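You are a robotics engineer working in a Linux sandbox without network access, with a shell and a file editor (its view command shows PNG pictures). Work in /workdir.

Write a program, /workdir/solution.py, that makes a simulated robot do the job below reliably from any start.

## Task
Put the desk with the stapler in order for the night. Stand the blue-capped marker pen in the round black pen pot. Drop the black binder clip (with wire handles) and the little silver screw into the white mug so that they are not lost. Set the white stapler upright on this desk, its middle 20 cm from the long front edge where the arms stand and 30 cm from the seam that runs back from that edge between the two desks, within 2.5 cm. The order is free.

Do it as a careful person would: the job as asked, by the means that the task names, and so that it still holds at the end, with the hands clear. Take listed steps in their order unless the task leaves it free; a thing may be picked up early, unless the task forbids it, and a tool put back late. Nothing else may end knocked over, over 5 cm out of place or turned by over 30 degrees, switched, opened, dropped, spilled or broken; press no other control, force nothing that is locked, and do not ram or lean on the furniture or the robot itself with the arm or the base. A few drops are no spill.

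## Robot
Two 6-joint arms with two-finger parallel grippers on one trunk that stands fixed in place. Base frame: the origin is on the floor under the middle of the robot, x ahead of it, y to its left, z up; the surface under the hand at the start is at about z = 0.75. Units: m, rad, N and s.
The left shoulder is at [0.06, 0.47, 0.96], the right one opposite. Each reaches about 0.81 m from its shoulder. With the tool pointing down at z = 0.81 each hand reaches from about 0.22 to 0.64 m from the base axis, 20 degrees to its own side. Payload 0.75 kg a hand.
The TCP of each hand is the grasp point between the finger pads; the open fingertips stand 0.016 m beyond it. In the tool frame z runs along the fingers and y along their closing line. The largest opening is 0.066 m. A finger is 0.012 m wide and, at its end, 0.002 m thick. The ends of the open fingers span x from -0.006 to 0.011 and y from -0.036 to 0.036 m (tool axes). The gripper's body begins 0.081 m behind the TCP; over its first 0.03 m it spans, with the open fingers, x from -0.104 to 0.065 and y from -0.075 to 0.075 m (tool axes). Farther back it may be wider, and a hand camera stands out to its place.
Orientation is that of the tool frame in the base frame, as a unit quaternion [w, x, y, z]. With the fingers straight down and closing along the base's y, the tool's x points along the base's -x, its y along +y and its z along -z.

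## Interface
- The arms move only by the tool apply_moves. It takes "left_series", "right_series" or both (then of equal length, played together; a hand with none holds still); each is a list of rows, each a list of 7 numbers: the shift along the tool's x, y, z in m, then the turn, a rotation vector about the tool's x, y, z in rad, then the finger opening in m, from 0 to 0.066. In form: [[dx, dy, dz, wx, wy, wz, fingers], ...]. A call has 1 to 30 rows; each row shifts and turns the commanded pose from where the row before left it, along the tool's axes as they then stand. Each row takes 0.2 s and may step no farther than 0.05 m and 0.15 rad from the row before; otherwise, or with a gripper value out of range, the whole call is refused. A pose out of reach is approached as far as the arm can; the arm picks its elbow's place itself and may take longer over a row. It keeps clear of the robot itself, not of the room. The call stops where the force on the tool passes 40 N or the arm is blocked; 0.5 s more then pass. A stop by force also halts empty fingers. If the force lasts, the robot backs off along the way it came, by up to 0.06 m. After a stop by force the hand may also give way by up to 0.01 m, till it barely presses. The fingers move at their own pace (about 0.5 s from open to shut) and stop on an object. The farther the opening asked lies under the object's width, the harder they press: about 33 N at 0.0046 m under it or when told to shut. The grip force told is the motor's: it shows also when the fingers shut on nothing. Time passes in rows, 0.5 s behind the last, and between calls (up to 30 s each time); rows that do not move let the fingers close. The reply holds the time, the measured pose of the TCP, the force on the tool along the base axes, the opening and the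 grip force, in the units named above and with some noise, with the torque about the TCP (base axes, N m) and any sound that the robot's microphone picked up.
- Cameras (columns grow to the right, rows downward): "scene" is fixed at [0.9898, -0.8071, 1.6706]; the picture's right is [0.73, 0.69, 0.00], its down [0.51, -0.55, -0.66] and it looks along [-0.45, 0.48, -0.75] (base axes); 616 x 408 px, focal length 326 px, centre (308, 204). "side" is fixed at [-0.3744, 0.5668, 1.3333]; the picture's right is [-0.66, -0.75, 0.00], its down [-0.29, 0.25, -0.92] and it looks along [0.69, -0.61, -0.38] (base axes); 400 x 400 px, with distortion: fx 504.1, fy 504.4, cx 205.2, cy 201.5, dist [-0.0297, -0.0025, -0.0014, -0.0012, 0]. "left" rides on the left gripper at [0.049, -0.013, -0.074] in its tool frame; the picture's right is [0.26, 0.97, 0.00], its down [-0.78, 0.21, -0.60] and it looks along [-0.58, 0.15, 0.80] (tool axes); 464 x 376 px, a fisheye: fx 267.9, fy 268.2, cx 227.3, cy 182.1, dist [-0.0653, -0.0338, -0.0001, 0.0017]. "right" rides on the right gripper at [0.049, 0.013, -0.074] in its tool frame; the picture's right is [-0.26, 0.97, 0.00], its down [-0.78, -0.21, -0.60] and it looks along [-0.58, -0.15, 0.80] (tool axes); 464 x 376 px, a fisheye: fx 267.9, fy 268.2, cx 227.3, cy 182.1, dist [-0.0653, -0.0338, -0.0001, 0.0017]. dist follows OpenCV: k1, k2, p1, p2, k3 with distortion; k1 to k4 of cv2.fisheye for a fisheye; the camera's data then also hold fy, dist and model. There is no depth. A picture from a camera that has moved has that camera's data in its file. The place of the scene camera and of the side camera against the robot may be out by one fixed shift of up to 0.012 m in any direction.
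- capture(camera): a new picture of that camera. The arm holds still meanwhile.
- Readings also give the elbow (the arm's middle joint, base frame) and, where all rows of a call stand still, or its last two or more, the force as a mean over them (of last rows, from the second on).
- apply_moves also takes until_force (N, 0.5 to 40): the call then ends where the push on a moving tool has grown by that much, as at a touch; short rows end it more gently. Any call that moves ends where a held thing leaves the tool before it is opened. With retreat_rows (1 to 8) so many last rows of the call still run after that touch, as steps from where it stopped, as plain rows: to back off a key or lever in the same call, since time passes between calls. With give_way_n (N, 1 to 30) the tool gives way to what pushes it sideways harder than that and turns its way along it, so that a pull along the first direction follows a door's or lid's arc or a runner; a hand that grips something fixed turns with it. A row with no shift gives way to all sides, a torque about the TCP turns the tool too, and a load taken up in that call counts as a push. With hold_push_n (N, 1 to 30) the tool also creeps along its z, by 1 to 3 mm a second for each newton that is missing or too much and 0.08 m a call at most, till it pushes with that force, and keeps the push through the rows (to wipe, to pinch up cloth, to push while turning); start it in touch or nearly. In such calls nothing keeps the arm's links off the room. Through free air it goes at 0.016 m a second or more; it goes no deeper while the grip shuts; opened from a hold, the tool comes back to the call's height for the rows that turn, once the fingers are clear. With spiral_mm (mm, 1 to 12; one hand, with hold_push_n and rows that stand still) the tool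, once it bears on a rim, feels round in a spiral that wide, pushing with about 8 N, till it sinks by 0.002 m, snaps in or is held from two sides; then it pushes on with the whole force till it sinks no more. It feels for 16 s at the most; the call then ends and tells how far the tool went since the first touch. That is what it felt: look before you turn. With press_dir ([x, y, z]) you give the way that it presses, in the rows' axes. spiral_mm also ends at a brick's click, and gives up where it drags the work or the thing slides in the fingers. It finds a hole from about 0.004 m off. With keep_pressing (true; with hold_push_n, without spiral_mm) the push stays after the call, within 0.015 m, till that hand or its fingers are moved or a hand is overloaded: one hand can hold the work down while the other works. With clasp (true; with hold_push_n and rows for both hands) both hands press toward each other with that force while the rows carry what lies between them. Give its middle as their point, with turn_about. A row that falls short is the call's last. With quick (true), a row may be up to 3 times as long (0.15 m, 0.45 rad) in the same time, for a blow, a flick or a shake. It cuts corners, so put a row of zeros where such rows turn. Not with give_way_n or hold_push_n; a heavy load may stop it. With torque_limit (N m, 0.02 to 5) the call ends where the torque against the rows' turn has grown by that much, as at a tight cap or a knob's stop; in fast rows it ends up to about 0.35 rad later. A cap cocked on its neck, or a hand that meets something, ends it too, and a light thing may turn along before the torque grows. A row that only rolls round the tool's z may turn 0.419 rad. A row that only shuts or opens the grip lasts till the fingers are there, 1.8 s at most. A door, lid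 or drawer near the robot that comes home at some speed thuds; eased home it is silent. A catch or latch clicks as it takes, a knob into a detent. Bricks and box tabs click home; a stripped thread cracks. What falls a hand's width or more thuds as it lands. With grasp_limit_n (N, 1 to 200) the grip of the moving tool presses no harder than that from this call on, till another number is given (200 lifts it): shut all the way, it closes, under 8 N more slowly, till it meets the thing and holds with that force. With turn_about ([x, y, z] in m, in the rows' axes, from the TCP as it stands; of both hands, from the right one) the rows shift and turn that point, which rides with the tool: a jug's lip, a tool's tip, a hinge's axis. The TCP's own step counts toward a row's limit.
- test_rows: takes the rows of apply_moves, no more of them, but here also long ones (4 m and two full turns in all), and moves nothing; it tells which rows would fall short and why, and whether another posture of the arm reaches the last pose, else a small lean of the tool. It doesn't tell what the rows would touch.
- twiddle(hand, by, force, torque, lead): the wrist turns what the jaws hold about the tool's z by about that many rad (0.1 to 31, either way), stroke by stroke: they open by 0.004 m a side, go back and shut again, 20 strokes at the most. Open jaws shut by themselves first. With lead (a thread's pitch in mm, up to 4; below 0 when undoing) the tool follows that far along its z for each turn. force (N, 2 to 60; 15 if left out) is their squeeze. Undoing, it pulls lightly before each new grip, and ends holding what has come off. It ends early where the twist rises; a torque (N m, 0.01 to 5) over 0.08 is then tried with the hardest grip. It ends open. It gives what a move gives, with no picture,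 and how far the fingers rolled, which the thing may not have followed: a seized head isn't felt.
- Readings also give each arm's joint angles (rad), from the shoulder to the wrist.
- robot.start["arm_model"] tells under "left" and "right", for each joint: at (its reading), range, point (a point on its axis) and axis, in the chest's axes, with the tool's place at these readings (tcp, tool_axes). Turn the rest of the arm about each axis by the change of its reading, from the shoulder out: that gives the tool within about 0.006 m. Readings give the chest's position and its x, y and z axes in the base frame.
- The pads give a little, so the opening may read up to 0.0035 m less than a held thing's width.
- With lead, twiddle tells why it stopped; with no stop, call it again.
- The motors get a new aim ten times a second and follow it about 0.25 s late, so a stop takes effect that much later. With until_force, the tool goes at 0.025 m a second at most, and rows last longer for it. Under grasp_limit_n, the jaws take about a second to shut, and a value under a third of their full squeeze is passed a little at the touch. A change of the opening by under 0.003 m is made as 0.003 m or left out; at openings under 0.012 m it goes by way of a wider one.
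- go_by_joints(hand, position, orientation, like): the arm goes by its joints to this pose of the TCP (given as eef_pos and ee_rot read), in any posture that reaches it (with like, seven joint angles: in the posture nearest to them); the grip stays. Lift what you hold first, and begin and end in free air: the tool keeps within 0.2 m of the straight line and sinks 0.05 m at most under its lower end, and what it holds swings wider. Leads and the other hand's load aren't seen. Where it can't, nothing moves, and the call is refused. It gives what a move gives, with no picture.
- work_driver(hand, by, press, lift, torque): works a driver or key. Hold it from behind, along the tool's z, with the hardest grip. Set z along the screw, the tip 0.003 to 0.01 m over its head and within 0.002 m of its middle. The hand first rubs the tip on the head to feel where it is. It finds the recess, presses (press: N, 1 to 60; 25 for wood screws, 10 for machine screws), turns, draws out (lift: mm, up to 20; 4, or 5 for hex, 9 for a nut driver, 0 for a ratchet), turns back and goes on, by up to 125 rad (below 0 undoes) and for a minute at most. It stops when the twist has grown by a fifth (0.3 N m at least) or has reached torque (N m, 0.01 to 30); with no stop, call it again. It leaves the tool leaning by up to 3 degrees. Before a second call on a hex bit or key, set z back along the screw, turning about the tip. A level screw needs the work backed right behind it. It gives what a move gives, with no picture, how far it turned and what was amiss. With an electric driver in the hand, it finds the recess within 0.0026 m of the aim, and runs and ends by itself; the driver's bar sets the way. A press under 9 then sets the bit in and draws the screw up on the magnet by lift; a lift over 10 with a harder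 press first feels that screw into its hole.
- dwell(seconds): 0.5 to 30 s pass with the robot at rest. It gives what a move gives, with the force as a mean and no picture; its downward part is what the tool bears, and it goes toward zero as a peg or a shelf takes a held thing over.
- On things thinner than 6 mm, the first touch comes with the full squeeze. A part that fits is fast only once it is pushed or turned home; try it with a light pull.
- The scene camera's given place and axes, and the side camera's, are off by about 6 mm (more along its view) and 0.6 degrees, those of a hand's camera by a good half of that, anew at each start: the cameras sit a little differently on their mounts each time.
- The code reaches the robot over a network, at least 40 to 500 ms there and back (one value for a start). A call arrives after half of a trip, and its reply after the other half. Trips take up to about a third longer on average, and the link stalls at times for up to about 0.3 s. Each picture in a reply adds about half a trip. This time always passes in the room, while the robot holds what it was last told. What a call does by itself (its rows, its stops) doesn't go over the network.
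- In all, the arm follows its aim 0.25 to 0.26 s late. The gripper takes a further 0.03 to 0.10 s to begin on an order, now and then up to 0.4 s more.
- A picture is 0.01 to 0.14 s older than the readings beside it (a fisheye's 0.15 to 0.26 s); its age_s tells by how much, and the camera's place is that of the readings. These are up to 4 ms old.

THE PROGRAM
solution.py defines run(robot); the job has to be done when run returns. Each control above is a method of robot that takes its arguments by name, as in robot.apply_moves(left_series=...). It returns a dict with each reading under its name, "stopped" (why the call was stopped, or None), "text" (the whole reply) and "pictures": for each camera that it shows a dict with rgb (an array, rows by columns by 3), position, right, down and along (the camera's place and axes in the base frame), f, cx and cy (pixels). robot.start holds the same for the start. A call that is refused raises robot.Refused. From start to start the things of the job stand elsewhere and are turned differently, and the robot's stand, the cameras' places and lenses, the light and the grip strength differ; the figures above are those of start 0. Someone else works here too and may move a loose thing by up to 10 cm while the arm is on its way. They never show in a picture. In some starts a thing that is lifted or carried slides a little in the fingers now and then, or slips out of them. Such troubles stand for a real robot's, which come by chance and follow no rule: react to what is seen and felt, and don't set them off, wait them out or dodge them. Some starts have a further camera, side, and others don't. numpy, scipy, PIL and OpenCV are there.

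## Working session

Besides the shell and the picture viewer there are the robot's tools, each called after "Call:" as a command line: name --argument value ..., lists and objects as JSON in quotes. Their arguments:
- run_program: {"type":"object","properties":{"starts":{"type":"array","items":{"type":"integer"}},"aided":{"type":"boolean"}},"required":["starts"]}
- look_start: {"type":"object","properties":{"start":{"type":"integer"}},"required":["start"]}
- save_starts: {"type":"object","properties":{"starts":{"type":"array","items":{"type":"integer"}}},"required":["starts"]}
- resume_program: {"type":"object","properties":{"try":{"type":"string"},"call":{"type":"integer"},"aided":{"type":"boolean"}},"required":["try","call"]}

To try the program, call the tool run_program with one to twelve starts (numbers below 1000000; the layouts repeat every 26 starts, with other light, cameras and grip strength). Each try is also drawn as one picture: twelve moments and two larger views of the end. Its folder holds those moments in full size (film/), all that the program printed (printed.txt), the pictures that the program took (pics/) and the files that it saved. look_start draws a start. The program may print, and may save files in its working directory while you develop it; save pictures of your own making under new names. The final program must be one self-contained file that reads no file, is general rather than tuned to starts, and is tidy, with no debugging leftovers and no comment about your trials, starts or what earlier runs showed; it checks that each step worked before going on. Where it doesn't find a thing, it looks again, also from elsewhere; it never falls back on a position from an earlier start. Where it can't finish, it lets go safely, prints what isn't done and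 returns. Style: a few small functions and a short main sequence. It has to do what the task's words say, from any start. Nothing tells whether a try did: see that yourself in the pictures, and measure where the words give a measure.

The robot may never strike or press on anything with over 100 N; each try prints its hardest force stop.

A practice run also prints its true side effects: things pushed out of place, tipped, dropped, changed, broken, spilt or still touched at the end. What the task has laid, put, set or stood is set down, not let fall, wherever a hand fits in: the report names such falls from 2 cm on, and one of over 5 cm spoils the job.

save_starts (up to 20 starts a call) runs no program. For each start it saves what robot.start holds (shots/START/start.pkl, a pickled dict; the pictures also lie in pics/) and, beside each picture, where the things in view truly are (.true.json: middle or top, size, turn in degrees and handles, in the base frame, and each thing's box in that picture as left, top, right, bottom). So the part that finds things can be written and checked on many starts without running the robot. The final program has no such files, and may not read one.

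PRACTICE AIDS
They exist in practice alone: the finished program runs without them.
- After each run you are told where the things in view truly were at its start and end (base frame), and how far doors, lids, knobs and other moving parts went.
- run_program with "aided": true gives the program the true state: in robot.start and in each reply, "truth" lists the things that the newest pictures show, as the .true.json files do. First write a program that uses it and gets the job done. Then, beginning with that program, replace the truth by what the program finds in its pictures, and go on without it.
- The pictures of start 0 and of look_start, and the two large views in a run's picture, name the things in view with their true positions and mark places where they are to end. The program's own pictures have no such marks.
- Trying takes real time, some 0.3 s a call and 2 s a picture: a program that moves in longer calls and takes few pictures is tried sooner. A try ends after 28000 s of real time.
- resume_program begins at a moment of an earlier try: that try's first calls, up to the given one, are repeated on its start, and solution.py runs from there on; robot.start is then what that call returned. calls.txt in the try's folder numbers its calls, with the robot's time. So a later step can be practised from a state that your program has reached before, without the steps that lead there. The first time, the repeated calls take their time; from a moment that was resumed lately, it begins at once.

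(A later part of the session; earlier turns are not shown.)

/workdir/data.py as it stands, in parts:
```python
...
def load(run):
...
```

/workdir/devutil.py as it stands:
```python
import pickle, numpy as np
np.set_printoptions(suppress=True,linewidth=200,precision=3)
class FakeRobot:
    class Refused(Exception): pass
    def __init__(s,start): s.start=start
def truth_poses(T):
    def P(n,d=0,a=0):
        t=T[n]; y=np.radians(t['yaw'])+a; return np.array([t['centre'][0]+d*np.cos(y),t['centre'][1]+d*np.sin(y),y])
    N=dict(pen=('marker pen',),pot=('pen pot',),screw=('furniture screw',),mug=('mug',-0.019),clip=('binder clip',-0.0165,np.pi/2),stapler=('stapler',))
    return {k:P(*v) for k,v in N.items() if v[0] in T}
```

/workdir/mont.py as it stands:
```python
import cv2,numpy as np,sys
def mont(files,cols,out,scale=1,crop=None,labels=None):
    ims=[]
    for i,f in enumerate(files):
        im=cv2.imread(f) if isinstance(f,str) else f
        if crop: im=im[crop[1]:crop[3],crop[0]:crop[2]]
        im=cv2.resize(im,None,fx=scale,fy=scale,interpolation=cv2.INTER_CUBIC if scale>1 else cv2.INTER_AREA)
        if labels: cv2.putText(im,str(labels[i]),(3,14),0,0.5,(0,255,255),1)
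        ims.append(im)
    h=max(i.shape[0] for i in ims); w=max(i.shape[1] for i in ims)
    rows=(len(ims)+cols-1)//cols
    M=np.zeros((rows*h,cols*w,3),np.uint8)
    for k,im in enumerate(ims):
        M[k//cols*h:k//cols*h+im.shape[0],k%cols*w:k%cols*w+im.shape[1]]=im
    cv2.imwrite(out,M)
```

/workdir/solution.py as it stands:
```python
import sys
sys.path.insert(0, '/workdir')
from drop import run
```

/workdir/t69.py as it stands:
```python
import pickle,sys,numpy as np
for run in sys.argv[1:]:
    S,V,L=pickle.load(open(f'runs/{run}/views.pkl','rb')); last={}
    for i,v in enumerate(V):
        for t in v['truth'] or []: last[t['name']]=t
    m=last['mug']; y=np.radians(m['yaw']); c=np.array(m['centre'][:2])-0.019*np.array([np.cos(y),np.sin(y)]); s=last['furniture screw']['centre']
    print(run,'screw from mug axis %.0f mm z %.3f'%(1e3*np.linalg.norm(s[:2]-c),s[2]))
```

```bash
cd /workdir && sed -n 780,1100p sol.py
```

```text
        pitches = -end * np.radians([90, 82, 98, 75, 105])
        anchor, heights = (-end * 0.025, 0, 0.009), (0.05, 0.165, 0.165)
    elif home == "mug":
        pitches = np.radians(np.arange(-45, 46, 15))
        anchor, heights = (0.008 * (name == "clip"), 0, 0), (0.098 if name == "clip" else 0.085, 0.145, 0.145)
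    else:
        pitches, anchor, heights = [0], (0, 0, 0), (0, 0.025, 0.09)
    yaws, pitches = grid(yaws, pitches).T
    turned = turn("ZY", yaws, pitches)
    rots = turned @ hold.rot
    stops = (np.r_[place[:2], DESK] + turned @ (hold.point - anchor) - rots @ PAD)[:, None] + np.outer(heights, UP)
    costs = {"pot": 5 * abs(np.cos(pitches)) + 2 * (1 + rots[:, 2, 2] - rots[:, 2, 0].clip(None, 0)),
             "mug": 3 * (1 + rots[:, 2, 2]) + 0.3 * abs(pitches), None: 0 * yaws}[home]
    blocks, load = desk.blocks(name, "mug" if home == "mug" else None), NO_LOAD if home else load_of(name, hold)
    return cheapest(hold.arm, costs, stops, rots, place, blocks, GRIPS[name].widths[1] + 0.012, load)


def plan_transfer(desk, name, pose, spot=None):
    """The best hold and grasp of a thing at this pose from which the same hand can deliver it."""
    plans, grip = [Plan(np.inf, None, None, spot)], GRIPS[name]
    arms = desk.arms[:1] if spot is None and not grip.home else desk.arms
    points = grip.points[:2] if spot is None else grip.points[-1:]
    for arm, point, flip, tilt in itertools.product(arms, points, (0, np.pi), np.radians(np.arange(-56, 57, 8))):
        hold = Hold(arm, np.array(point), turn("ZY", flip, tilt) @ DOWN)
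        in_view = name != "pen" or hold.rot[0, 0] * point[0] >= 0
        grasp = in_view and plan_grasp(desk, name, pose, hold)
        release = grasp and plan_release(desk, name, hold, spot)
        if release:
            failures = sum(old.arm is arm and (old.point == point).all() and np.allclose(old.rot, hold.rot, atol=0.2)
                           for old, place in desk.tried if np.linalg.norm((place - pose)[:2]) < 0.02)
            plans.append(Plan(grasp.cost + release.cost + 0.5 * failures, hold, grasp, spot))
    return min(plans, key=lambda plan: plan.cost)


def plan_route(desk, name):
    """The plan to deliver a thing, or, where that is easier, to bring it to a free spot first."""
    pose, others = desk.at[name], desk.blocks(name)
    direct = plan_transfer(desk, name, pose)
    if direct.cost > AWKWARD:
        spots = grid(np.arange(0.34, 0.55, 0.1), np.arange(-0.16, 0.25, 0.08), np.arange(4) * np.pi / 2)
        room = distance(placed(np.zeros((1, 3)), spots)[:, 0], others).clip(None, 0.15)
        for spot in spots[np.argsort(0.1 * abs(spots[:, 1]) - room)[:24]]:
            first = plan_transfer(desk, name, pose, spot)
            if first.cost + 2 < direct.cost and plan_transfer(desk, name, spot).cost < min(direct.cost - 2, 8):
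                return first
    if not direct.grasp:
        desk.misses.append((name, pose))
        raise Retry(f"no way to take the {name}")
    return direct


def follow(move, pose):
    """A move's stops and orientation for a thing that has turned out to be at this pose."""
    spin = turn("Z", pose[2] - move.planned[2])
    return np.r_[pose[:2], 0] + (move.stops - np.r_[move.planned[:2], 0]) @ spin.T, spin @ move.rot


# ---------------------------------------------------------------- handling

def check_held(arm, name):
    low, high = GRIPS[name].widths
    if not low < arm.width() < high:
        raise Retry(f"the {name} is not in the fingers (opening {arm.width():.3f} m)")


def aim_at(desk, arm, name):
    """Refine a thing's pose from a close picture.

    Of the stapler, white on white, only the long edges show. The screw's yaw is 0 till it is seen from this close."""
    view, known = arm.look(), desk.at[name]
    if name == "stapler":
        poses = known + np.outer(np.arange(-0.015, 0.015, 0.001), [-np.sin(known[2]), np.cos(known[2]), 0])
        scores = gaussian_filter1d(likeness(view, name, poses)[0], 1)
        desk.at[name], there = poses[scores.argmax()], scores.max() > 0.12
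    else:
        there = desk.locate(name, [view], 0.027)
    if not there:
        raise Retry(f"the {name} is not where it was")
    if name == "screw":
        yaws = known[2] + np.linspace(-0.1, 0.1, 3) if known[2] else np.arange(48) * np.pi / 24
        desk.at[name] = fit_screw(view, desk.at[name], yaws)


def approach(desk, name):
    """Bring an open hand to where it sees the thing as the plan has it."""
    for _ in range(3):
        _, hold, grasp, spot = plan_route(desk, name)
        desk.use(hold.arm)
        desk.tried.append((hold, grasp.planned))
        hold.arm.swing(hold.arm.solve(grasp.stops[2], grasp.rot)[0], desk.blocks())
        hold.arm.grip(GRIPS[name].opening)
        aim_at(desk, hold.arm, name)
        off = desk.at[name] - grasp.planned
        if np.linalg.norm(off[:2]) < 0.02 and abs(wrap(off[2])) < 0.25:
            return hold, grasp, spot
        desk.tried.pop()
    raise Retry(f"the {name} is never where it was seen")


def touch_desk(arm, position, rot):
    """Lower the open fingers onto the desk, which shows the hand's true height."""
    arm.feel(np.r_[position[:2], DESK - tip_height(rot, arm.fingers) - 0.016], rot)
    position, rot = arm.pose()
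    height = position[2] + tip_height(rot, arm.fingers) - DESK
    if height > 0.009:
        raise Retry("the fingers came down on something")
    arm.shift[2] -= height


def pick(desk, name):
    """Grasp a thing and lift it a little; how it is held, where it lay, and the spot for a second grasp."""
    hold, grasp, spot = approach(desk, name)
    arm = hold.arm
    stops, rot = follow(grasp, desk.at[name])
    arm.glide(stops[2], rot)
    if arm.feel(stops[1], rot, 0.006):
        raise Retry(f"something is in the way above the {name}")
    if name != "stapler":
        aim_at(desk, arm, name)
        stops, rot = follow(grasp, desk.at[name])
        arm.glide(stops[1], rot)
    touch_desk(arm, stops[0], rot)
    arm.glide(stops[0], rot)
    arm.grip(0, grasp_limit_n=GENTLY if name == "screw" else FIRMLY)
    origin = desk.at[name]
    if arm.width() < 0.003:
        desk.misses.append((name, origin))
    check_held(arm, name)
    arm.load = load_of(name, hold)
    del desk.at[name]
    arm.glide(stops[1], rot)
    check_held(arm, name)
    return hold, origin, spot


def lower(arm, name, release, beyond):
    """Lower the held thing to a release's first stop, or beyond it till it stands; False if it met something early."""
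    arm.glide(release.stops[1], release.rot)
    check_held(arm, name)
    arm.feel(release.stops[0] - beyond * UP, release.rot, 0.004)
    return arm.pose()[0][2] < release.stops[0][2] + 0.024


def let_go(arm, name, release):
    arm.load = NO_LOAD
    arm.grip(arm.width() + (0.012 if name in ("screw", "clip") else 0.02))
    arm.glide(release.stops[2], release.rot, 0.01)
    arm.grip(OPEN)


def set_down(desk, name, hold, spot):
    """Set the held thing on a spot of the desk, or on its goal."""
    release = plan_release(desk, name, hold, spot)
    if not release:
        raise Retry(f"no room to set the {name} down")
    desk.use(hold.arm)
    hold.arm.carry(release.stops[1], release.rot, desk.blocks())
    lower(hold.arm, name, release, 0.02)
    let_go(hold.arm, name, release)
    along = release.rot @ hold.rot[0]
    desk.at[name] = np.r_[release.planned[:2], np.arctan2(along[1], along[0])]


def watch(desk, arm, home, like, exactly=False):
    """A picture of a container from above, at or near these joint angles. One that has moved is sought first."""
    for from_there in (exactly, False, False):
        desk.use(arm)
        arm.swing(like if from_there else next(desk.lookouts(arm, home, 0.28, 0, like)), desk.blocks())
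        view, known = arm.look(), desk.at[home]
        if not desk.locate(home, [view], 0.027):
            desk.inspect(arm, home)
        elif np.linalg.norm((desk.at[home] - known)[:2]) < 0.02:
            return view
    raise Retry(f"the {home} is never where it was seen")


def inside(view, pose, height, radius):
    """A small map of what shows on a disc in a container, against the shade of the desk."""
    points = np.insert(grid(*[np.linspace(-radius, radius, 81)] * 2), 2, height, 1)
    shades = view.read("grey", placed(points, pose * [1, 1, 0])) - np.nanpercentile(view.layers["grey"], 70)
    return np.where(np.hypot(*points.T[:2]) < radius, shades, np.nan).reshape(81, 81)


def look_into(desk, home):
    """A map of what the mug's floor or the pot's mouth shows."""
    if home not in desk.at:
        desk.search(home)
    view = watch(desk, desk.arms[int(desk.at[home][1] < 0.05)], home, PARK)
    return inside(view, desk.at[home], *{"mug": (0.01, 0.04), "pot": (0.09, 0.036)}[home])


def floor_shows(desk, arm, home):
    """Whether the container's dark floor is still seen beyond the fingers."""
    shades = inside(arm.look(), desk.at[home], 0.01, 0.03)
    return np.sum(shades < -0.9) >= 0.25 * np.isfinite(shades).sum()


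def something_new(before, after):
    """How many cells of a container's map are far lighter or darker than before, with the maps best aligned."""
    high = maximum_filter(np.nan_to_num(before, nan=np.inf), 5) + 0.19
    low = minimum_filter(np.nan_to_num(before, nan=-np.inf), 5) - 0.19
    after = after - np.nanmedian(after - before)
    shifted = np.array([np.roll(after, shift, (0, 1)) for shift in grid(*[range(-8, 9, 2)] * 2)])
    return ((shifted > high) | (shifted < low)).sum((1, 2)).min()


def gauge_pen(view, hold):
    """How the pen really sits in the fingers, in which it may slide and tip, from the edges of its blue parts."""
    end, (places, signs) = np.sign(hold.point[0]), np.transpose(BLUE_EDGES)
    arcs = np.where(places * end > 0.065, -0.0085, 0.0085)[:, None, None] * turn("X", np.linspace(-0.5, 0.5, 5))[..., 2]
    arcs += np.outer(places, [1, 0, 0])[:, None] + 0.009 * UP
    changes = grid(np.arange(-15, 16), [0], np.arange(-6, 10), np.arange(-20, 31)) * [0.001, 0, 0.001, 0.02]
    points, rots = hold.point + changes[:, :3], turn("Y", end * changes[:, 3]) @ hold.rot
    pixels = view.tool_pixels((arcs - points[:, None, None]) @ rots[:, None] + PAD)
    step = 3 * end * view.arm.camera_axes[:2, 0]
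    edges = (sample(view.blue, pixels + step) - sample(view.blue, pixels - step)).mean(-1) * signs
    best = np.argmax(np.nansum(edges / (abs(edges) + 0.1), 1) - changes ** 2 @ [1000, 0, 3000, 1])
    tip = min(changes[best, 3], np.arcsin(abs(hold.rot[0, 0])) - END_ON)
    return Hold(hold.arm, points[best], turn("Y", end * tip) @ hold.rot)


def put_in(desk, name, hold):
    """Put the held thing into its container. The screw hides so little of it that it goes straight over the mouth."""
    arm, home = hold.arm, GRIPS[name].home
    release = plan_release(desk, name, hold)
    for checked in (False, True):
        above = arm.solve(release.stops[1], release.rot)[0] if release else arm.joints()
        view = watch(desk, arm, home, above, exactly=release and name == "screw" and not checked)
        check_held(arm, name)
        release = plan_release(desk, name, gauge_pen(view, hold) if name == "pen" else hold)
        if not release:
            break
        arm.swing(arm.solve(release.stops[1], release.rot)[0], desk.blocks(name))
        if lower(arm, name, release, 0.02 if home == "pot" else 0) and (checked or floor_shows(desk, arm, home)):
            return let_go(arm, name, release)
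        arm.glide(release.stops[2], release.rot)
    raise Retry(f"the {name} would not go into the {home}")


def back_off(desk, name, hold, origin):
    """After a trouble: put back what is still held, and lift the open hands clear."""
    for arm in desk.arms:
        with suppress(Retry):
            if hold and len(arm.load):
                check_held(arm, name)
                set_down(desk, name, hold, origin)
        with suppress(Retry):
            position, rot = arm.pose()
            if len(arm.load) and arm.width() > 0.003:
                arm.feel(np.r_[position[:2], DESK], rot, 0.006)
        with suppress(Retry):
            arm.load = NO_LOAD
            position, rot = arm.pose()
            if position[2] < 0.9:
                arm.grip(arm.width() + 0.012)
                arm.reach(position + 0.07 * UP, rot)
            arm.grip(OPEN)
    desk.at.pop(name, None)


def put_away(desk, name):
    """Bring one thing to its place, with several attempts; True once it is seen there."""
    home, before = GRIPS[name].home, None
    for _ in range(6):
        hold = origin = None
        try:
            if home:
                contents = look_into(desk, home)
                if before is not None and something_new(before, contents) > (25 if name == "screw" else 150):
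                    return True
                before = None
            if name not in desk.at:
                desk.search(name)
            if not home:
                desk.inspect(desk.arms[0], name)
                if np.linalg.norm(desk.at[name][:2] - desk.goal()) < 0.01:
                    return True
            hold, origin, spot = pick(desk, name)
            if spot is not None or not home:
                set_down(desk, name, hold, spot)
            else:
                before = contents
                put_in(desk, name, hold)
        except Retry as trouble:
            print(trouble)
            back_off(desk, name, hold, origin)
            if isinstance(trouble, Lost):
                break
    return False


def agenda(desk, done):
    """What is left to do, awkward things last. The stapler stands free, so it is checked after any other thing."""
    def awkward(name):
        seen = name in desk.at and GRIPS[name].home in (*desk.at, None)
        return not seen or plan_transfer(desk, name, desk.at[name]).cost > AWKWARD
    names = sorted((name for name in done if not done[name]), key=awkward)
    return [*names, "stapler"] if names and names[-1] != "stapler" else names


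def run(robot):
    desk, done = Desk(robot), dict.fromkeys(GRIPS, False)
    for aside in ASIDES:
        with suppress(Retry):
            desk.explore(aside)
            for _ in range(2):
                for name in agenda(desk, done):
                    done[name] = put_away(desk, name)
            break
    for arm in desk.arms:
        with suppress(Retry):
            desk.park(arm)
    for name in done:
        if not done[name]:
            print(f"Not done: the {name} was not seen in its place.")
```

```bash
cd /workdir && cat drop.py stub.py dev.py tr.sh; ls runs | tail -8
```

```text
"""Practice experiment: repeated picks of the screw at many yaws."""
import numpy as np, sol, cv2, pickle
from sol import *
def crop(v,u,K=4):
    M=np.array([[K,0,90-K*u[0,0]],[0,K,90-K*u[0,1]]],float)
    im=cv2.warpAffine(np.clip(v.picture['rgb'][...,::-1]*1.3,0,255).astype(np.uint8),M,(180,180),flags=cv2.INTER_CUBIC)
    for w in u: cv2.circle(im,tuple((M@np.r_[w,1]).round().astype(int).tolist()),1+(len(u)<5),(0,0,255),-1)
    return im
IM=[]; ORIG=sol.fit_screw
def spy(v,place,yaws):
    p=ORIG(v,place,yaws); IM.append(crop(v,v.pixels(placed(np.r_[[[0,0,0]],np.vstack(SCREW_EDGES)]@turn('X',.345)+.0045*UP,p)),5)); return p
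sol.fit_screw=spy
def where(robot):
    for cam in ('left','scene'):
        for t in robot.capture(camera=cam).get('truth') or []:
            if t['name']=='furniture screw': return np.array(t['centre']),t['tilt']
    return None,None
def run(robot):
    desk=Desk(robot); desk.explore(0); arm=desk.arms[0]; out=[]; ims=[]; rng=np.random.default_rng()
    spots=grid(np.arange(0.3,0.55,0.02),np.arange(0.05,0.35,0.02),[0.])
    room=distance(placed(np.zeros((1,3)),spots)[:,0],desk.blocks('screw')); spots=spots[room>0.6*room.max()]
    for n in range(8):
        spot=spots[rng.integers(len(spots))]; IM.clear()
        try:
            hold,origin,_=pick(desk,'screw'); arm=hold.arm
            p,rot=arm.pose(); w=arm.width(); v=arm.look()
            ims+=[IM[0],IM[-1],crop(v,v.tool_pixels(np.array([[x,0,0.011] for x in (0.005,0,0.01)])))]
            arm.swing(arm.solve(np.r_[spot[:2],0.79],turn('Z',rng.uniform(-2.5,1.5))@DOWN)[0],desk.blocks())
            out.append('%.1f>%.1f'%(w*1e3,arm.width()*1e3))
            arm.load=NO_LOAD; arm.grip(0.03); arm.grip(OPEN)
        except Retry as e:
            out.append(str(e)[:70]); back_off(desk,'screw',None,None)
        arm.swing(arm.solve(np.r_[spot[:2]-[0.05,0],0.95],DOWN)[0],desk.blocks()); c,tilt=where(robot)
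        if c is None or c[2]<0.7: break
        desk.at['screw']=np.r_[c[:2],0]
    print(out); pickle.dump(ims,open('crops.pkl','wb'))
import sys
sys.path.insert(0, '/workdir')
from dev import run
"""Development wrapper: logs what sol.py does (never feeds the truth back)."""
import pickle, time, traceback, copy, numpy as np, sol
from devutil import truth_poses
CALLS=[]; LOG=[]; VIEWS=[]; TRUTH={}; F=None; STATE={}; BUDGET=800
def out(*a): print(*a,file=F,flush=True)
def r3(v,k=1e3): return '('+','.join('%.0f'%(x*k) for x in np.ravel(v))+')'
class Spy:
    def __init__(s,robot): s.r=robot; s.start=robot.start; s.Refused=robot.Refused; s.n=0; s.clock=0
    def __getattr__(s,name):
        f=getattr(s.r,name)
        def call(**k):
            if s.n>=BUDGET: raise RuntimeError('call budget')
            r=f(**k); s.n+=1
            for t in r.get('truth',[]) or []: TRUTH[t['name']]=t
            STATE['truth']=r.get('truth')
            if name!='capture':
                CALLS.append((s.n,name,k,{a:b for a,b in r.items() if a not in ('pictures','truth')}))
                h=k.get('hand') or ('left' if 'left_series' in k else 'right'); s.clock=r['clock']
                extra=[l for l in r['text'].split('\n') if not l.startswith(('left_','right_','clock','chest'))]
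                rows=np.array(k.get(h+'_series',[[0]*7]))
                out('    #%d t%.0f %s %s n%d d%s'%(s.n,r['clock'],name[:5],h[0],len(rows),r3(rows[:,:3].sum(0))),'p',r3(r[h+'_eef_pos']),'F',r3(r[h+'_force'],1),'w %.1f'%(r[h+'_grip_width']*1e3),r['stopped'] or '',' '.join(extra)[:200] if extra and (name=='apply_moves' and len(' '.join(extra))>90 or 'sound' in r['text'].lower()) else '')
            return r
        return call
def wrap(cls,name,show):
    f=getattr(cls,name)
    def g(*a,**k):
        try: r=f(*a,**k)
        except sol.Retry as e: out('RETRY in',name,e); raise
        show(r,*a,**k); return r
    setattr(cls,name,g)
def on_look(v,arm):
    v.id=len(VIEWS); v.truth=STATE['truth']; v.shift=arm.shift.copy(); VIEWS.append(v); out('  look',v.id,arm.name)
def on_find(r,views,name,spots,yaws):
    name=name.split()[-1]; T=truth_poses(TRUTH).get(name); r=sorted(r,key=lambda a:-a[1]); p,s=r[0]
    LOG.append(dict(name=name,views=[v.id for v in views],spots=(spots[0,0],spots[-1,-1]),yaws=np.array(yaws),pose=p.copy(),score=s,truth=T))
    other=max([b for a,b in r if np.linalg.norm((a-p)[:2])>0.03],default=0)
    out('  find',name,views[0].id,len(views),'->',r3(p[:2]),'%.0f deg'%np.degrees(p[2]),'score %.2f'%s,'next %.2f'%other if len(views)>1 else '','' if T is None else 'err %s %.0f'%(r3(p[:2]-T[:2]),0 if name in sol.ROUND else np.degrees(sol.wrap(p[2]-T[2]))))
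def on_plan(r,desk,name,*a,**k):
    _,h,g,spot=r; out('PLAN',name,h.arm.name,'cost %.2f'%g.cost,'point',r3(h.point),'tilt %.0f'%np.degrees(np.arcsin(h.rot[2,0])),'roll %.0f'%np.degrees(np.arcsin(g.rot[2,1])),r3(g.stops[0]),spot)
def on_reach(r,a,p,rot): out('    # miss',r3(r,1e4))
def run(robot):
    global F
    F=open('trace.txt','w'); LOG.clear(); CALLS.clear(); VIEWS.clear(); TRUTH.clear(); t0=time.time()
    for t in robot.start.get('truth',[]) or []: TRUTH[t['name']]=t
    if not STATE.get('wrapped'):
        STATE['wrapped']=True
        wrap(sol.Arm,'look',on_look); wrap(sol,'find',on_find); wrap(sol,'plan_route',on_plan); wrap(sol.Arm,'reach',on_reach)
        wrap(sol,'find_seam',lambda r,*a:out('seam',r3(r)))
        wrap(sol,'find_handle',lambda r,*a:out('handle %.0f'%np.degrees(r),TRUTH.get('mug',{}).get('yaw')))
        wrap(sol,'fit_slack',lambda r,v:out('slack',r3(r,573),'mount',r3(v[0].arm.mount,1e4)))
        wrap(sol.Arm,'feel',lambda r,a,p,*k,**kk:out('  feel',r,'off',r3(a.pose()[0]-p),'herr',r3(a.shift[2])))
        wrap(sol.Arm,'glide',lambda r,a,p,*k,**kk:out('  glide off',r3(a.pose()[0]-p)))
        wrap(sol.Arm,'swing',lambda r,a,*k,**kk:out('  swung to',r3(a.pose()[0])))
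        wrap(sol,'floor_shows',lambda r,*k:out('  floor',r)); wrap(sol,'something_new',lambda r,*k:out('  new',r))
        wrap(sol,'gauge_pen',lambda r,v,h:out('  gauge',r3(r.point-h.point),'tip %.0f'%np.degrees(np.arcsin(abs(h.rot[0,0]))-np.arcsin(abs(r.rot[0,0])))))
        wrap(sol,'back_off',lambda r,*k:out('BACKED OFF'))
        wrap(sol,'pick',lambda r,d,n,*k:out('PICKED',n,'w %.1f'%(r[0].arm.width()*1e3)))
        for f in ('put_in','set_down','put_away'): wrap(sol,f,lambda r,d,n,*k,f=f:out(f.upper(),n,r))
    spy=Spy(robot)
    try: sol.run(spy)
    except Exception: out(traceback.format_exc()); print(traceback.format_exc()[-300:])
    out('end calls',spy.n,'clock',spy.clock,'real %.0f'%(time.time()-t0))
    V=[dict(picture=v.picture,hand=v.arm.name,joints=v.joints,opening=v.opening,load=v.load,truth=v.truth,shift=v.shift,slack=v.arm.slack,mount=v.arm.mount) for v in VIEWS]
    pickle.dump(CALLS,open('calls.pkl','wb'))
    pickle.dump((robot.start,V,LOG),open('views.pkl','wb'))
#!/bin/bash
for r in "$@"; do echo "== $r"; grep -v '^    #' runs/$r/trace.txt | grep -v '  look\|glide\|swung' | cut -c1-140; done
028_start144
028_start157
028_start163
028_start166
028_start169
028_start171
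029_start163
029_start170
```

```bash
cd /workdir && cp sol.py sol_v10.py && cp stub.py solution.py && cat runs/029_start163/printed.txt | head -20; cat runs/029_start170/printed.txt | head; sed -n 1,200p runs/029_start163/calls.txt | sed -n 45,85p | cut -c1-200
```

```text
['the screw is not in the fingers (opening 0.003 m)', '10.6>10.6', '10.3>10.3', '11.5>11.5', '12.0>12.0', '11.5>11.5', '11.5>11.5', '11.5>11.5']
['10.2>10.2', '12.2>11.9', 'the left arm was stopped: stopped (left hand): the held thing left the', '5.4>5.1', '11.6>11.6', '10.5>10.5', '11.6>11.6', '10.2>10.2']
45 85.6 s go_by_joints
46 86.9 s apply_moves
47 87.1 s capture
48 88.8 s apply_moves
49 89.8 s apply_moves
50 91.0 s apply_moves
51 92.1 s apply_moves
52 93.2 s apply_moves
53 94.3 s apply_moves
54 95.4 s apply_moves
55 96.5 s apply_moves
56 97.7 s apply_moves
57 98.8 s apply_moves
58 99.9 s apply_moves
59 101.0 s apply_moves
60 101.2 s capture
61 102.4 s apply_moves
62 103.6 s apply_moves
63 104.7 s apply_moves
64 105.8 s apply_moves
65 106.9 s apply_moves
66 108.0 s apply_moves
67 109.1 s apply_moves
68 110.2 s apply_moves
69 111.3 s apply_moves
70 112.4 s apply_moves
71 113.5 s apply_moves
72 114.6 s apply_moves
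73 115.8 s apply_moves
74 116.8 s apply_moves
75 117.9 s apply_moves
76 119.0 s apply_moves
77 120.1 s apply_moves
78 123.6 s apply_moves
79 125.0 s apply_moves
80 127.3 s apply_moves
81 129.0 s apply_moves
82 130.4 s apply_moves
83 131.8 s go_by_joints
84 133.7 s go_by_joints
85 133.9 s capture
```

Call:
run_program --starts '[163,157,196]' --aided true

```text
start 163: the program ran to its end; ended at 701 s after 501 calls; force stops 0; side effects: none; picture: runs/030_start163/film.png
truly, at the start (base frame, m): marker pen middle [0.34, -0.039, 0.759], turned -101.0 degrees; pen pot middle [0.607, -0.022, 0.799], turned 107.0 degrees; furniture screw middle [0.237, 0.395, 0.756], turned 32.0 degrees; mug middle [0.378, 0.379, 0.797], turned 11.0 degrees; binder clip middle [0.463, 0.176, 0.758], turned -157.0 degrees; stapler middle [0.617, 0.193, 0.763], turned -81.0 degrees; front right desk top [0.44, -0.1, 0.75], turned -90.0 degrees
truly, at the end (base frame, m): marker pen middle [0.55, 0.037, 0.822], turned 146.0 degrees; pen pot middle [0.544, 0.033, 0.799], turned 107.0 degrees; mug middle [0.378, 0.379, 0.797], turned 11.0 degrees; binder clip middle [0.355, 0.371, 0.782], turned -107.0 degrees; stapler middle [0.358, 0.199, 0.763], turned -150.0 degrees; front right desk top [0.44, -0.1, 0.75], turned -90.0 degrees; stapler arm middle [0.356, 0.198, 0.792], turned to 0.0 degrees (shut 0.0, open 7.0)
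truly, parts that move: stapler arm turns from 0 (shut) to 7 (open) degrees: 0 at the start, 0 to 0 on the way, 0 at the end; staple magazine turns from 0 (shut) to 6 (open) degrees: -0 at the start, -0 to -0 on the way, -0 at the end; ball head thumb screw turns from 0 (shut) to 180 (open) degrees: 0 at the start, 0 to 0 on the way, 0 at the end; phone stand cradle turns from 0 (shut) to 50 (open) degrees: 0 at the start, 0 to 0 on the way, 0 at the end; ball head camera plate turns from 0 (shut) to 120 (open) degrees: -0 at the start, -0 to -0 on the way, -0 at the end; clamp jaw slides from 0 (shut) to 32 (open) mm: -0 at the start, -0 to -0 on the way, -0 at the end
the left arm was stopped: stopped in row 3 (left hand): the held thing left the tool; the commanded pose is now the measured one
the screw is not in the fingers (opening 0.003 m)

start 157: the program ran to its end; ended at 459 s after 314 calls; force stops 0; side effects: none; picture: runs/030_start157/film.png
truly, at the start (base frame, m): marker pen middle [0.261, -0.16, 0.759], turned -125.0 degrees; pen pot middle [0.479, -0.148, 0.799], turned 90.0 degrees; furniture screw middle [0.404, 0.201, 0.756], turned -28.0 degrees; mug middle [0.576, 0.278, 0.797], turned -12.0 degrees; binder clip middle [0.462, 0.131, 0.758], turned -125.0 degrees; stapler middle [0.617, 0.092, 0.763], turned -81.0 degrees; front right desk top [0.44, -0.15, 0.75], turned -90.0 degrees; stapler arm middle [0.617, 0.091, 0.792], turned to 0.0 degrees (shut 0.0, open 7.0); staple magazine middle [0.616, 0.094, 0.771], turned to -0.0 degrees (shut 0.0, open 6.0); ball head thumb screw middle [0.696, 0.19, 0.768], turned to 0.0 degrees (shut 0.0, open 180.0); camera ball head middle [0.693, 0.161, 0.767], turned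 -90.0 degrees; ball head camera plate middle [0.717, 0.142, 0.767], turned to -0.0 degrees (shut 0.0, open 120.0); phone stand cradle middle [0.708, 0.062, 0.787], turned to 0.0 degrees (shut 0.0, open 50.0)
truly, at the end (base frame, m): marker pen middle [0.484, -0.143, 0.822], turned -55.0 degrees; pen pot middle [0.479, -0.148, 0.799], turned 90.0 degrees; mug middle [0.576, 0.278, 0.797], turned -12.0 degrees; binder clip middle [0.561, 0.276, 0.772], turned -82.0 degrees; stapler middle [0.347, 0.153, 0.763], turned -165.0 degrees; front right desk top [0.44, -0.15, 0.75], turned -90.0 degrees
truly, parts that move: stapler arm turns from 0 (shut) to 7 (open) degrees: 0 at the start, -0.2 to 0.3 on the way, 0 at the end; staple magazine turns from 0 (shut) to 6 (open) degrees: -0 at the start, -0 to 2.3 on the way, -0 at the end; ball head thumb screw turns from 0 (shut) to 180 (open) degrees: 0 at the start, 0 to 0 on the way, 0 at the end; ball head camera plate turns from 0 (shut) to 120 (open) degrees: -0 at the start, -0 to -0 on the way, -0 at the end; phone stand cradle turns from 0 (shut) to 50 (open) degrees: 0 at the start, 0 to 0 on the way, 0 at the end; clamp jaw slides from 0 (shut) to 32 (open) mm: -0 at the start, -0 to -0 on the way, -0 at the end

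start 196: the program ran to its end; ended at 484 s after 396 calls; force stops 8, the hardest at 40 N; side effects: none; picture: runs/030_start196/film.png
truly, at the start (base frame, m): marker pen middle [0.288, -0.04, 0.759], turned 149.0 degrees; pen pot middle [0.637, -0.041, 0.799], turned 166.0 degrees; furniture screw middle [0.337, 0.093, 0.756], turned -28.0 degrees; mug middle [0.547, 0.254, 0.797], turned -7.0 degrees; binder clip middle [0.59, 0.154, 0.758], turned -125.0 degrees; stapler middle [0.666, 0.103, 0.763], turned -81.0 degrees; front right desk top [0.49, -0.2, 0.75], turned -90.0 degrees
truly, at the end (base frame, m): marker pen middle [0.638, -0.039, 0.822], turned -9.0 degrees; pen pot middle [0.637, -0.041, 0.799], turned 166.0 degrees; mug middle [0.549, 0.254, 0.797], turned -6.0 degrees; binder clip middle [0.534, 0.256, 0.765], turned -82.0 degrees; stapler middle [0.41, 0.101, 0.763], turned -135.0 degrees; front right desk top [0.49, -0.2, 0.75], turned -90.0 degrees
truly, parts that move: stapler arm turns from 0 (shut) to 7 (open) degrees: 0 at the start, 0 to 0 on the way, 0 at the end; staple magazine turns from 0 (shut) to 6 (open) degrees: -0 at the start, -0 to -0 on the way, -0 at the end; ball head thumb screw turns from 0 (shut) to 180 (open) degrees: 0 at the start, 0 to 0 on the way, 0 at the end; ball head camera plate turns from 0 (shut) to 120 (open) degrees: -0 at the start, -0 to -0 on the way, -0 at the end; clamp jaw slides from 0 (shut) to 32 (open) mm: -0 at the start, -0 to -0 on the way, -0 at the end; phone stand cradle turns from 0 (shut) to 50 (open) degrees: 0 at the start, 0 to 0 on the way, 0 at the end
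the clip is not where it was
```

```bash
cd /workdir && ./tr.sh 030_start163; python t69.py 030_start163 030_start157 030_start196
```

```text
== 030_start163
slack (15,30,19) mount (465,-81,-691)
slack (7,9,24) mount (464,129,-746)
seam (494)
seam (767)
  find pot 0 12 -> (608,-24) 0 deg score 0.48 next 0.19 err (1,-2) 0
  find mug 0 12 -> (361,371) 0 deg score 0.93 next 0.43 err (2,-4) 0
handle 12 11.0
  find stapler 0 12 -> (618,186) 280 deg score 0.88 next 0.43 err (1,-7) 1
  find pen 0 12 -> (341,-41) 259 deg score 0.86 next 0.52 err (1,-2) -0
  find clip 0 12 -> (458,182) 293 deg score 0.90 next 0.43 err (1,-9) 0
  find screw 0 12 -> (241,386) 0 deg score 0.75 next 0.48 err (4,-9) 0
seam (494)
seam (767)
  find pot 14 1 -> (608,-13) 0 deg score 0.48  err (1,9) 0
PLAN pen right cost 0.24 point (46,0,9) tilt -16 roll -0 (333,-83,769) None
  find pen 15 1 -> (340,-35) 260 deg score 0.85  err (-0,4) 1
  feel False off (-1,0,-1) herr (-0)
  find pen 16 1 -> (339,-35) 260 deg score 0.75  err (-1,4) 1
  feel True off (0,1,17) herr (-0)
PICKED pen w 19.0
  find pot 17 1 -> (650,-19) 0 deg score 0.01  err (106,-52) 0
  find pot 18 3 -> (544,38) 0 deg score 0.48 next 0.08 err (0,5) 0
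  find pot 21 1 -> (545,42) 0 deg score 0.47  err (1,9) 0
  gauge (4,0,3) tip -1
  feel True off (1,1,16) herr (-1)
  floor True
PUT_IN pen None
  find pot 23 1 -> (545,41) 0 deg score 0.44  err (1,8) 0
  new 750
PUT_AWAY pen True
  find mug 24 1 -> (360,370) 0 deg score 0.89  err (0,-5) 0
PLAN screw left cost 2.32 point (0,0,6) tilt -8 roll 0 (237,385,768) None
  find screw 25 1 -> (243,389) 0 deg score 0.56  err (6,-6) 0
PLAN screw left cost 1.33 point (0,0,6) tilt 8 roll 0 (246,386,767) None
  find screw 26 1 -> (235,389) 0 deg score 0.64  err (-2,-6) 0
  feel False off (-1,-0,1) herr (-0)
  find screw 27 1 -> (234,390) 0 deg score 0.48  err (-3,-5) 0
  feel True off (-4,3,17) herr (-0)
RETRY in reach the left arm was stopped: stopped in row 3 (left hand): the held thing left the tool; the commanded pose is now the measured 
RETRY in pick the left arm was stopped: stopped in row 3 (left hand): the held thing left the tool; the commanded pose is now the measured o
BACKED OFF
  find mug 28 1 -> (359,371) 0 deg score 0.89  err (-0,-5) 0
  find pot 29 12 -> (545,30) 0 deg score 0.44 next 0.19 err (1,-3) 0
  find mug 29 12 -> (362,370) 0 deg score 0.93 next 0.41 err (2,-5) 0
handle 12 11.0
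  find stapler 29 12 -> (617,187) 279 deg score 0.88 next 0.36 err (-0,-6) 0
  find clip 29 12 -> (458,182) 293 deg score 0.91 next 0.39 err (1,-9) 0
  find screw 29 12 -> (239,388) 0 deg score 0.76 next 0.46 err (2,-7) 0
PLAN screw left cost 2.51 point (0,0,6) tilt -8 roll 0 (236,387,768) None
  find screw 41 1 -> (245,389) 0 deg score 0.49  err (8,-6) 0
PLAN screw left cost 1.18 point (0,0,6) tilt 8 roll 0 (248,386,767) None
  find screw 42 1 -> (235,390) 0 deg score 0.72  err (-2,-5) 0
  feel False off (0,-1,1) herr (-1)
  find screw 43 1 -> (233,390) 0 deg score 0.54  err (-4,-5) 0
  feel True off (-3,3,16) herr (-1)
RETRY in pick the screw is not in the fingers (opening 0.003 m)
BACKED OFF
  find mug 44 1 -> (360,371) 0 deg score 0.89  err (0,-4) 0
  find pot 45 12 -> (544,31) 0 deg score 0.45 next 0.21 err (0,-2) 0
  find mug 45 12 -> (362,371) 0 deg score 0.93 next 0.40 err (2,-5) 0
handle 12 11.0
  find stapler 45 12 -> (617,187) 280 deg score 0.87 next 0.29 err (-0,-6) 1
  find clip 45 12 -> (457,182) 293 deg score 0.90 next 0.52 err (1,-9) -0
  find screw 45 12 -> (245,390) 0 deg score 0.75 next 0.47 err (4,-7) 0
PLAN screw left cost 2.30 point (0,0,6) tilt -8 roll 0 (241,389,768) None
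  find screw 57 1 -> (246,391) 0 deg score 0.61  err (5,-6) 0
PLAN screw left cost 2.26 point (0,0,6) tilt -16 roll -0 (244,394,769) None
  find screw 58 1 -> (246,386) 0 deg score 0.64  err (5,-11) 0
  feel False off (1,1,1) herr (-2)
  find screw 59 1 -> (246,387) 0 deg score 0.60  err (5,-10) 0
  feel True off (0,-1,13) herr (-2)
PICKED screw w 10.1
  find mug 60 1 -> (362,369) 0 deg score 0.88  err (2,-6) 0
  feel False off (1,1,-0) herr (1)
  floor True
PUT_IN screw None
  find mug 62 1 -> (359,370) 0 deg score 0.89  err (0,-5) 0
  new 80
PUT_AWAY screw True
  find mug 63 1 -> (359,370) 0 deg score 0.89  err (0,-5) 0
PLAN clip left cost 0.13 point (-2,0,7) tilt 0 roll 0 (455,189,767) None
  find clip 64 1 -> (458,178) 292 deg score 0.89  err (1,-13) -1
  feel False off (1,1,-2) herr (1)
  find clip 65 1 -> (457,181) 294 deg score 0.89  err (0,-10) 1
  feel True off (-0,-0,16) herr (1)
PICKED clip w 30.7
  find mug 66 1 -> (363,368) 0 deg score 0.79  err (4,-7) 0
  feel False off (0,0,0) herr (1)
  floor True
PUT_IN clip None
  find mug 68 1 -> (360,371) 0 deg score 0.90  err (0,-5) 0
  new 985
PUT_AWAY clip True
  find stapler 69 3 -> (616,183) 279 deg score 0.83 next 0.32 err (-1,-10) 0
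PLAN stapler left cost 0.86 point (-10,0,13) tilt 24 roll 0 (613,201,768) None
  feel False off (2,0,-1) herr (1)
  feel True off (3,-2,18) herr (1)
PICKED stapler w 31.0
  feel True off (2,-2,19) herr (-1)
SET_DOWN stapler None
  find stapler 73 3 -> (353,191) 210 deg score 0.67 next 0.27 err (-5,-8) 0
PUT_AWAY stapler True
end calls 501 clock 701.3 real 1047
030_start163 screw from mug axis 26 mm z 0.761
030_start157 screw from mug axis 16 mm z 0.761
030_start196 screw from mug axis 18 mm z 0.761
```

```bash
cd /workdir && awk '/find screw 26/,/BACKED OFF/' runs/030_start163/trace.txt | cut -c1-150 | head -75; awk '/find screw 43/,/BACKED OFF/' runs/030_start163/trace.txt | grep -v miss | cut -c1-150 | tail -22; python sv.py 030_start163 26 27 42 43 58 59
```

```text
  find screw 26 1 -> (235,389) 0 deg score 0.64  err (-2,-6) 0
    #164 t232 apply l n2 d(2,-5,-4) p (248,374,855) F (11,-6,-3) w 31.9  
    # miss (2,-5,6)
  glide off (-0,0,-1)
    #165 t233 apply l n2 d(3,-1,11) p (246,373,850) F (1,-2,7) w 31.9  
    # miss (0,20,-15)
    #166 t234 apply l n2 d(1,1,6) p (247,375,844) F (1,-3,8) w 31.9  
    # miss (-9,14,-11)
    #167 t236 apply l n2 d(1,-1,6) p (246,376,838) F (1,-3,8) w 31.9  
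    # miss (-12,13,-4)
    #168 t237 apply l n2 d(1,-1,6) p (245,378,833) F (2,-2,7) w 31.9  
    # miss (-10,13,-11)
    #169 t238 apply l n2 d(1,-0,6) p (244,378,827) F (0,-2,7) w 31.9  
    # miss (-14,11,-15)
    #170 t239 apply l n2 d(1,-1,6) p (244,380,821) F (2,-2,8) w 31.9  
    # miss (-16,4,-7)
    #171 t240 apply l n2 d(-0,-2,6) p (243,380,815) F (3,-1,8) w 31.9  
    # miss (-21,6,-5)
    #172 t241 apply l n2 d(1,-1,6) p (242,380,809) F (3,-2,8) w 31.9  
    # miss (-25,8,-5)
    #173 t242 apply l n2 d(1,-1,6) p (241,380,804) F (4,-0,8) w 31.9  
    # miss (-19,12,-4)
    #174 t243 apply l n2 d(1,1,6) p (239,382,798) F (0,-2,5) w 31.9  
    # miss (-13,5,-4)
    #175 t245 apply l n2 d(-0,-1,6) p (238,382,792) F (2,-2,6) w 31.9  
    # miss (-4,10,-10)
  feel False off (-1,-0,1) herr (-0)
  look 27 left
  find screw 27 1 -> (234,390) 0 deg score 0.48  err (-3,-5) 0
    #177 t246 apply l n4 d(-1,-0,0) p (239,382,791) F (-3,0,5) w 31.9  
    # miss (-8,3,4)
  glide off (1,-0,-0)
    #178 t248 apply l n2 d(-1,0,3) p (238,383,788) F (-1,1,7) w 31.9  
    # miss (2,-3,-3)
    #179 t249 apply l n2 d(-0,-0,3) p (239,382,785) F (-1,0,7) w 31.9  
    # miss (1,-5,3)
    #180 t250 apply l n2 d(-0,-0,3) p (238,382,782) F (-0,2,7) w 31.9  
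    # miss (-1,4,-7)
    #181 t251 apply l n2 d(1,1,3) p (240,381,781) F (3,-4,8) w 31.9  
    # miss (-25,13,-16)
    #182 t252 apply l n2 d(0,-1,3) p (239,382,778) F (4,-3,7) w 31.9  
    # miss (-22,10,-20)
    #183 t253 apply l n2 d(-0,-1,3) p (239,381,774) F (1,0,5) w 31.9  
    # miss (-27,16,-12)
    #184 t254 apply l n2 d(1,1,3) p (238,382,771) F (4,-3,7) w 31.9  
    # miss (-24,15,-12)
    #185 t255 apply l n2 d(-0,-0,3) p (237,382,768) F (4,-4,8) w 31.9  
    # miss (-21,13,-4)
    #186 t256 apply l n2 d(-1,-1,3) p (237,383,765) F (1,-1,7) w 31.9  
    # miss (-15,3,-7)
    #187 t257 apply l n2 d(-1,-1,3) p (237,382,765) F (3,-2,8) w 31.9  
    # miss (-13,-0,-37)
    #188 t258 apply l n2 d(-7,4,1) p (237,382,765) F (2,-2,7) w 31.9  left hand out of reach, approached as far as the arm can: row 1 (row 1: the arm 
    # miss (-11,-4,-67)
    #189 t260 apply l n2 d(0,2,-7) p (234,386,766) F (3,-3,-12) w 31.9  
    # miss (37,-25,-14)
  feel True off (-4,3,17) herr (-0)
    #190 t260 apply l n2 d(-4,1,-6) p (235,384,771) F (-1,2,-11) w 31.9  
    # miss (31,-22,-34)
    #191 t262 apply l n2 d(-1,0,7) p (239,382,769) F (-8,6,7) w 31.9  
    # miss (22,-22,-54)
  glide off (1,0,2)
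    #192 t264 apply l n3 d(0,0,0) p (239,382,769) F (-7,4,6) w 10.1  
    #193 t266 apply l n4 d(9,-2,-31) p (234,385,786) F (-3,3,-1) w 0.0 stopped in row 3 (left hand): the held thing left the tool; the commanded pose 
RETRY in reach the left arm was stopped: stopped in row 3 (left hand): the held thing left the tool; the commanded pose is now the measured one
RETRY in glide the left arm was stopped: stopped in row 3 (left hand): the held thing left the tool; the commanded pose is now the measured one
RETRY in pick the left arm was stopped: stopped in row 3 (left hand): the held thing left the tool; the commanded pose is now the measured one
    #194 t267 apply l n3 d(0,0,0) p (234,385,786) F (-3,2,-2) w 12.0  
    #195 t270 apply l n8 d(2,6,-77) p (237,385,858) F (1,1,-11) w 12.0  
    # miss (-20,18,-18)
    #196 t271 apply l n3 d(0,0,0) p (238,384,859) F (-1,1,-10) w 66.0  
    #197 t273 apply r n3 d(0,0,0) p (278,-473,1133) F (1,-0,3) w 66.0  
BACKED OFF
    #254 t368 apply l n2 d(-6,4,4) p (240,381,790) F (-8,6,5) w 31.9  
    #255 t369 apply l n2 d(8,-4,6) p (239,382,787) F (2,-4,7) w 31.9  
    #256 t371 apply l n2 d(-1,-2,3) p (238,382,784) F (2,1,5) w 31.9  
    #257 t372 apply l n2 d(-0,-0,3) p (237,383,782) F (0,-0,6) w 31.9  
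    #258 t373 apply l n2 d(-1,-0,3) p (238,382,778) F (1,1,7) w 31.9  
    #259 t374 apply l n2 d(1,1,3) p (238,383,776) F (1,-2,7) w 31.9  
    #260 t375 apply l n2 d(-1,-1,3) p (238,382,773) F (5,-1,6) w 31.9  
    #261 t376 apply l n2 d(0,-1,3) p (237,382,769) F (5,-2,7) w 31.9  
    #262 t377 apply l n2 d(0,1,3) p (237,382,766) F (3,-1,7) w 31.9  
    #263 t378 apply l n2 d(0,-0,3) p (237,382,766) F (3,-2,8) w 31.9  
    #264 t380 apply l n2 d(-0,-0,3) p (237,382,765) F (3,-2,8) w 31.9  
    #265 t381 apply l n2 d(-2,2,-6) p (233,386,766) F (-4,1,-10) w 31.9  
  feel True off (-3,3,16) herr (-1)
    #266 t382 apply l n2 d(-2,-0,-5) p (234,385,770) F (-1,2,-14) w 31.9  
  glide off (-2,1,3)
    #267 t385 apply l n3 d(0,0,0) p (238,382,774) F (4,0,2) w 2.6  
RETRY in pick the screw is not in the fingers (opening 0.003 m)
    #268 t386 apply l n3 d(0,0,0) p (238,382,774) F (-1,3,-1) w 14.6  
    #269 t389 apply l n8 d(1,10,-80) p (241,384,848) F (-1,1,-12) w 14.6  
    #270 t390 apply l n3 d(0,0,0) p (242,384,850) F (2,-2,-8) w 66.0  
    #271 t392 apply r n3 d(0,0,0) p (278,-472,1133) F (10,1,8) w 66.0  
BACKED OFF
```

```bash
cd /workdir && cat t52.py; python - <<'E'
import pickle,numpy as np
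C=pickle.load(open('runs/030_start163/calls.pkl','rb'))
for n,name,k,r in C:
    if 184<=n<=193 or 261<=n<=268:
        print(n,np.round(r['left_eef_pos'],4),np.round(r['left_joint angles'],3),np.round(r['left_force']),[l for l in r['text'].split('\n') if not l.startswith(('left_','right_','clock','chest'))])
E
awk '/find screw 59/,/PICKED/' runs/030_start163/trace.txt | grep -v miss | cut -c1-150 | tail -22
```

```text
import pickle,sys,numpy as np
C=pickle.load(open(f'runs/{sys.argv[1]}/calls.pkl','rb'))
for n,name,k,r in C:
    if int(sys.argv[2])<=n<=int(sys.argv[3]):
        h=k.get('hand') or ('left' if 'left_series' in k else 'right')
        print(n,name,r[h+'_eef_pos'],r[h+'_ee_rot'],r[h+'_force'],r[h+'_joint angles'],r['stopped'],[l for l in r['text'].split('\n') if not l.startswith(('left_','right_','clock','chest'))])
184 [0.2385 0.3816 0.7713] [ 0.529  0.138  0.     2.625 -0.157  0.447 -0.374] [ 4. -3.  7.] ["left joints allow a turn about the tool's z of: [1.92, -3.142]"]
185 [0.2374 0.3819 0.7676] [ 0.529  0.154  0.     2.628 -0.164  0.428 -0.365] [ 4. -4.  8.] ["left joints allow a turn about the tool's z of: [1.92, -3.142]"]
186 [0.2371 0.3826 0.765 ] [ 0.527  0.166  0.     2.63  -0.168  0.417 -0.361] [ 1. -1.  7.] ["left joints allow a turn about the tool's z of: [0.0, 0.0]"]
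187 [0.2372 0.3825 0.765 ] [ 0.527  0.166  0.     2.63  -0.168  0.417 -0.361] [ 3. -2.  8.] ["left joints allow a turn about the tool's z of: [0.0, 0.0]"]
188 [0.2372 0.3825 0.765 ] [ 0.527  0.166  0.     2.63  -0.168  0.417 -0.361] [ 2. -2.  7.] ["left hand out of reach, approached as far as the arm can: row 1 (row 1: the arm would meet the robot's body; short by 0.004 m and 0.0 rad)", "left joints allow a turn about the tool's z of: [0.0, 0.0]"]
189 [0.2335 0.3857 0.7662] [ 0.525  0.162  0.     2.63  -0.161  0.443 -0.374] [  3.  -3. -12.] ["left joints allow a turn about the tool's z of: [1.92, -3.142]"]
190 [0.2348 0.3842 0.771 ] [ 0.525  0.14   0.     2.63  -0.152  0.457 -0.374] [ -1.   2. -11.] ["left joints allow a turn about the tool's z of: [1.92, -3.142]"]
191 [0.2386 0.3822 0.769 ] [ 0.524  0.154  0.     2.616 -0.152  0.454 -0.377] [-8.  6.  7.] ["left joints allow a turn about the tool's z of: [1.92, -3.142]"]
192 [0.2391 0.3819 0.7688] [ 0.524  0.155  0.     2.615 -0.154  0.454 -0.377] [-7.  4.  6.] ["left joints allow a turn about the tool's z of: [1.92, -3.142]"]
193 [0.2338 0.3853 0.786 ] [ 0.522  0.075  0.     2.618 -0.129  0.548 -0.408] [-3.  3. -1.] ["left joints allow a turn about the tool's z of: [2.094, -3.316]", 'stopped in row 3 (left hand): the held thing left the tool; the commanded pose is now the measured one']
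261 [0.2367 0.3823 0.7691] [ 0.529  0.148  0.     2.627 -0.159  0.44  -0.37 ] [ 5. -2.  7.] ["left joints allow a turn about the tool's z of: [1.92, -3.142]"]
262 [0.2369 0.3818 0.7663] [ 0.529  0.161  0.     2.627 -0.164  0.424 -0.367] [ 3. -1.  7.] ["left joints allow a turn about the tool's z of: [0.0, 0.0]"]
263 [0.2371 0.3818 0.7655] [ 0.529  0.164  0.     2.628 -0.164  0.421 -0.365] [ 3. -2.  8.] ["left joints allow a turn about the tool's z of: [0.0, 0.0]"]
264 [0.2371 0.3818 0.7654] [ 0.529  0.164  0.     2.628 -0.164  0.421 -0.365] [ 3. -2.  8.] ["left joints allow a turn about the tool's z of: [0.0, 0.0]"]
265 [0.2334 0.3858 0.766 ] [ 0.522  0.162  0.     2.628 -0.159  0.447 -0.379] [ -4.   1. -10.] ["left joints allow a turn about the tool's z of: [1.92, -3.142]"]
266 [0.2342 0.3846 0.7701] [ 0.525  0.143  0.     2.628 -0.152  0.457 -0.377] [ -1.   2. -14.] ["left joints allow a turn about the tool's z of: [1.92, -3.142]"]
267 [0.2382 0.3825 0.7735] [ 0.525  0.126  0.     2.627 -0.154  0.454 -0.375] [4. 0. 2.] ["left joints allow a turn about the tool's z of: [1.92, -3.142]"]
268 [0.238  0.3821 0.7735] [ 0.527  0.126  0.     2.627 -0.154  0.454 -0.375] [-1.  3. -1.] ["left joints allow a turn about the tool's z of: [1.92, -3.142]"]
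  find screw 59 1 -> (246,387) 0 deg score 0.60  err (5,-10) 0
    #331 t493 apply l n2 d(7,-2,-3) p (243,386,794) F (-9,5,4) w 31.9  
  glide off (1,-1,1)
    #332 t494 apply l n2 d(4,-0,2) p (245,385,792) F (-9,7,5) w 31.9  
    #333 t495 apply l n2 d(-7,4,6) p (243,385,789) F (3,-1,7) w 31.9  
    #334 t496 apply l n2 d(-0,-0,3) p (242,386,787) F (0,-2,7) w 31.9  
    #335 t497 apply l n2 d(0,-1,3) p (243,388,784) F (-2,0,5) w 31.9  
    #336 t498 apply l n2 d(1,1,3) p (242,386,780) F (2,0,7) w 31.9  
    #337 t499 apply l n2 d(0,-1,3) p (243,388,778) F (-1,-1,7) w 31.9  
    #338 t500 apply l n2 d(1,1,3) p (243,387,775) F (5,-1,6) w 31.9  
    #339 t502 apply l n2 d(1,0,3) p (243,387,771) F (1,1,5) w 31.9  
    #340 t503 apply l n2 d(1,0,3) p (242,387,769) F (4,-1,6) w 31.9  
    #341 t504 apply l n2 d(1,0,3) p (242,386,766) F (3,0,6) w 31.9  
    #342 t505 apply l n2 d(-0,-1,3) p (242,386,765) F (-1,-3,22) w 31.7  
    #343 t506 apply l n2 d(1,-0,-2) p (242,386,765) F (-3,-2,16) w 31.4  
  feel True off (0,-1,13) herr (-2)
    #344 t507 apply l n2 d(7,-4,-8) p (244,386,766) F (-4,3,-8) w 31.9  
  glide off (2,-1,-0)
    #345 t510 apply l n3 d(0,0,0) p (244,386,766) F (-4,3,-2) w 10.1  
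    #346 t511 apply l n4 d(-7,-1,-24) p (244,386,789) F (0,-0,-10) w 10.1  
  glide off (1,-1,-2)
PICKED screw w 10.1
```

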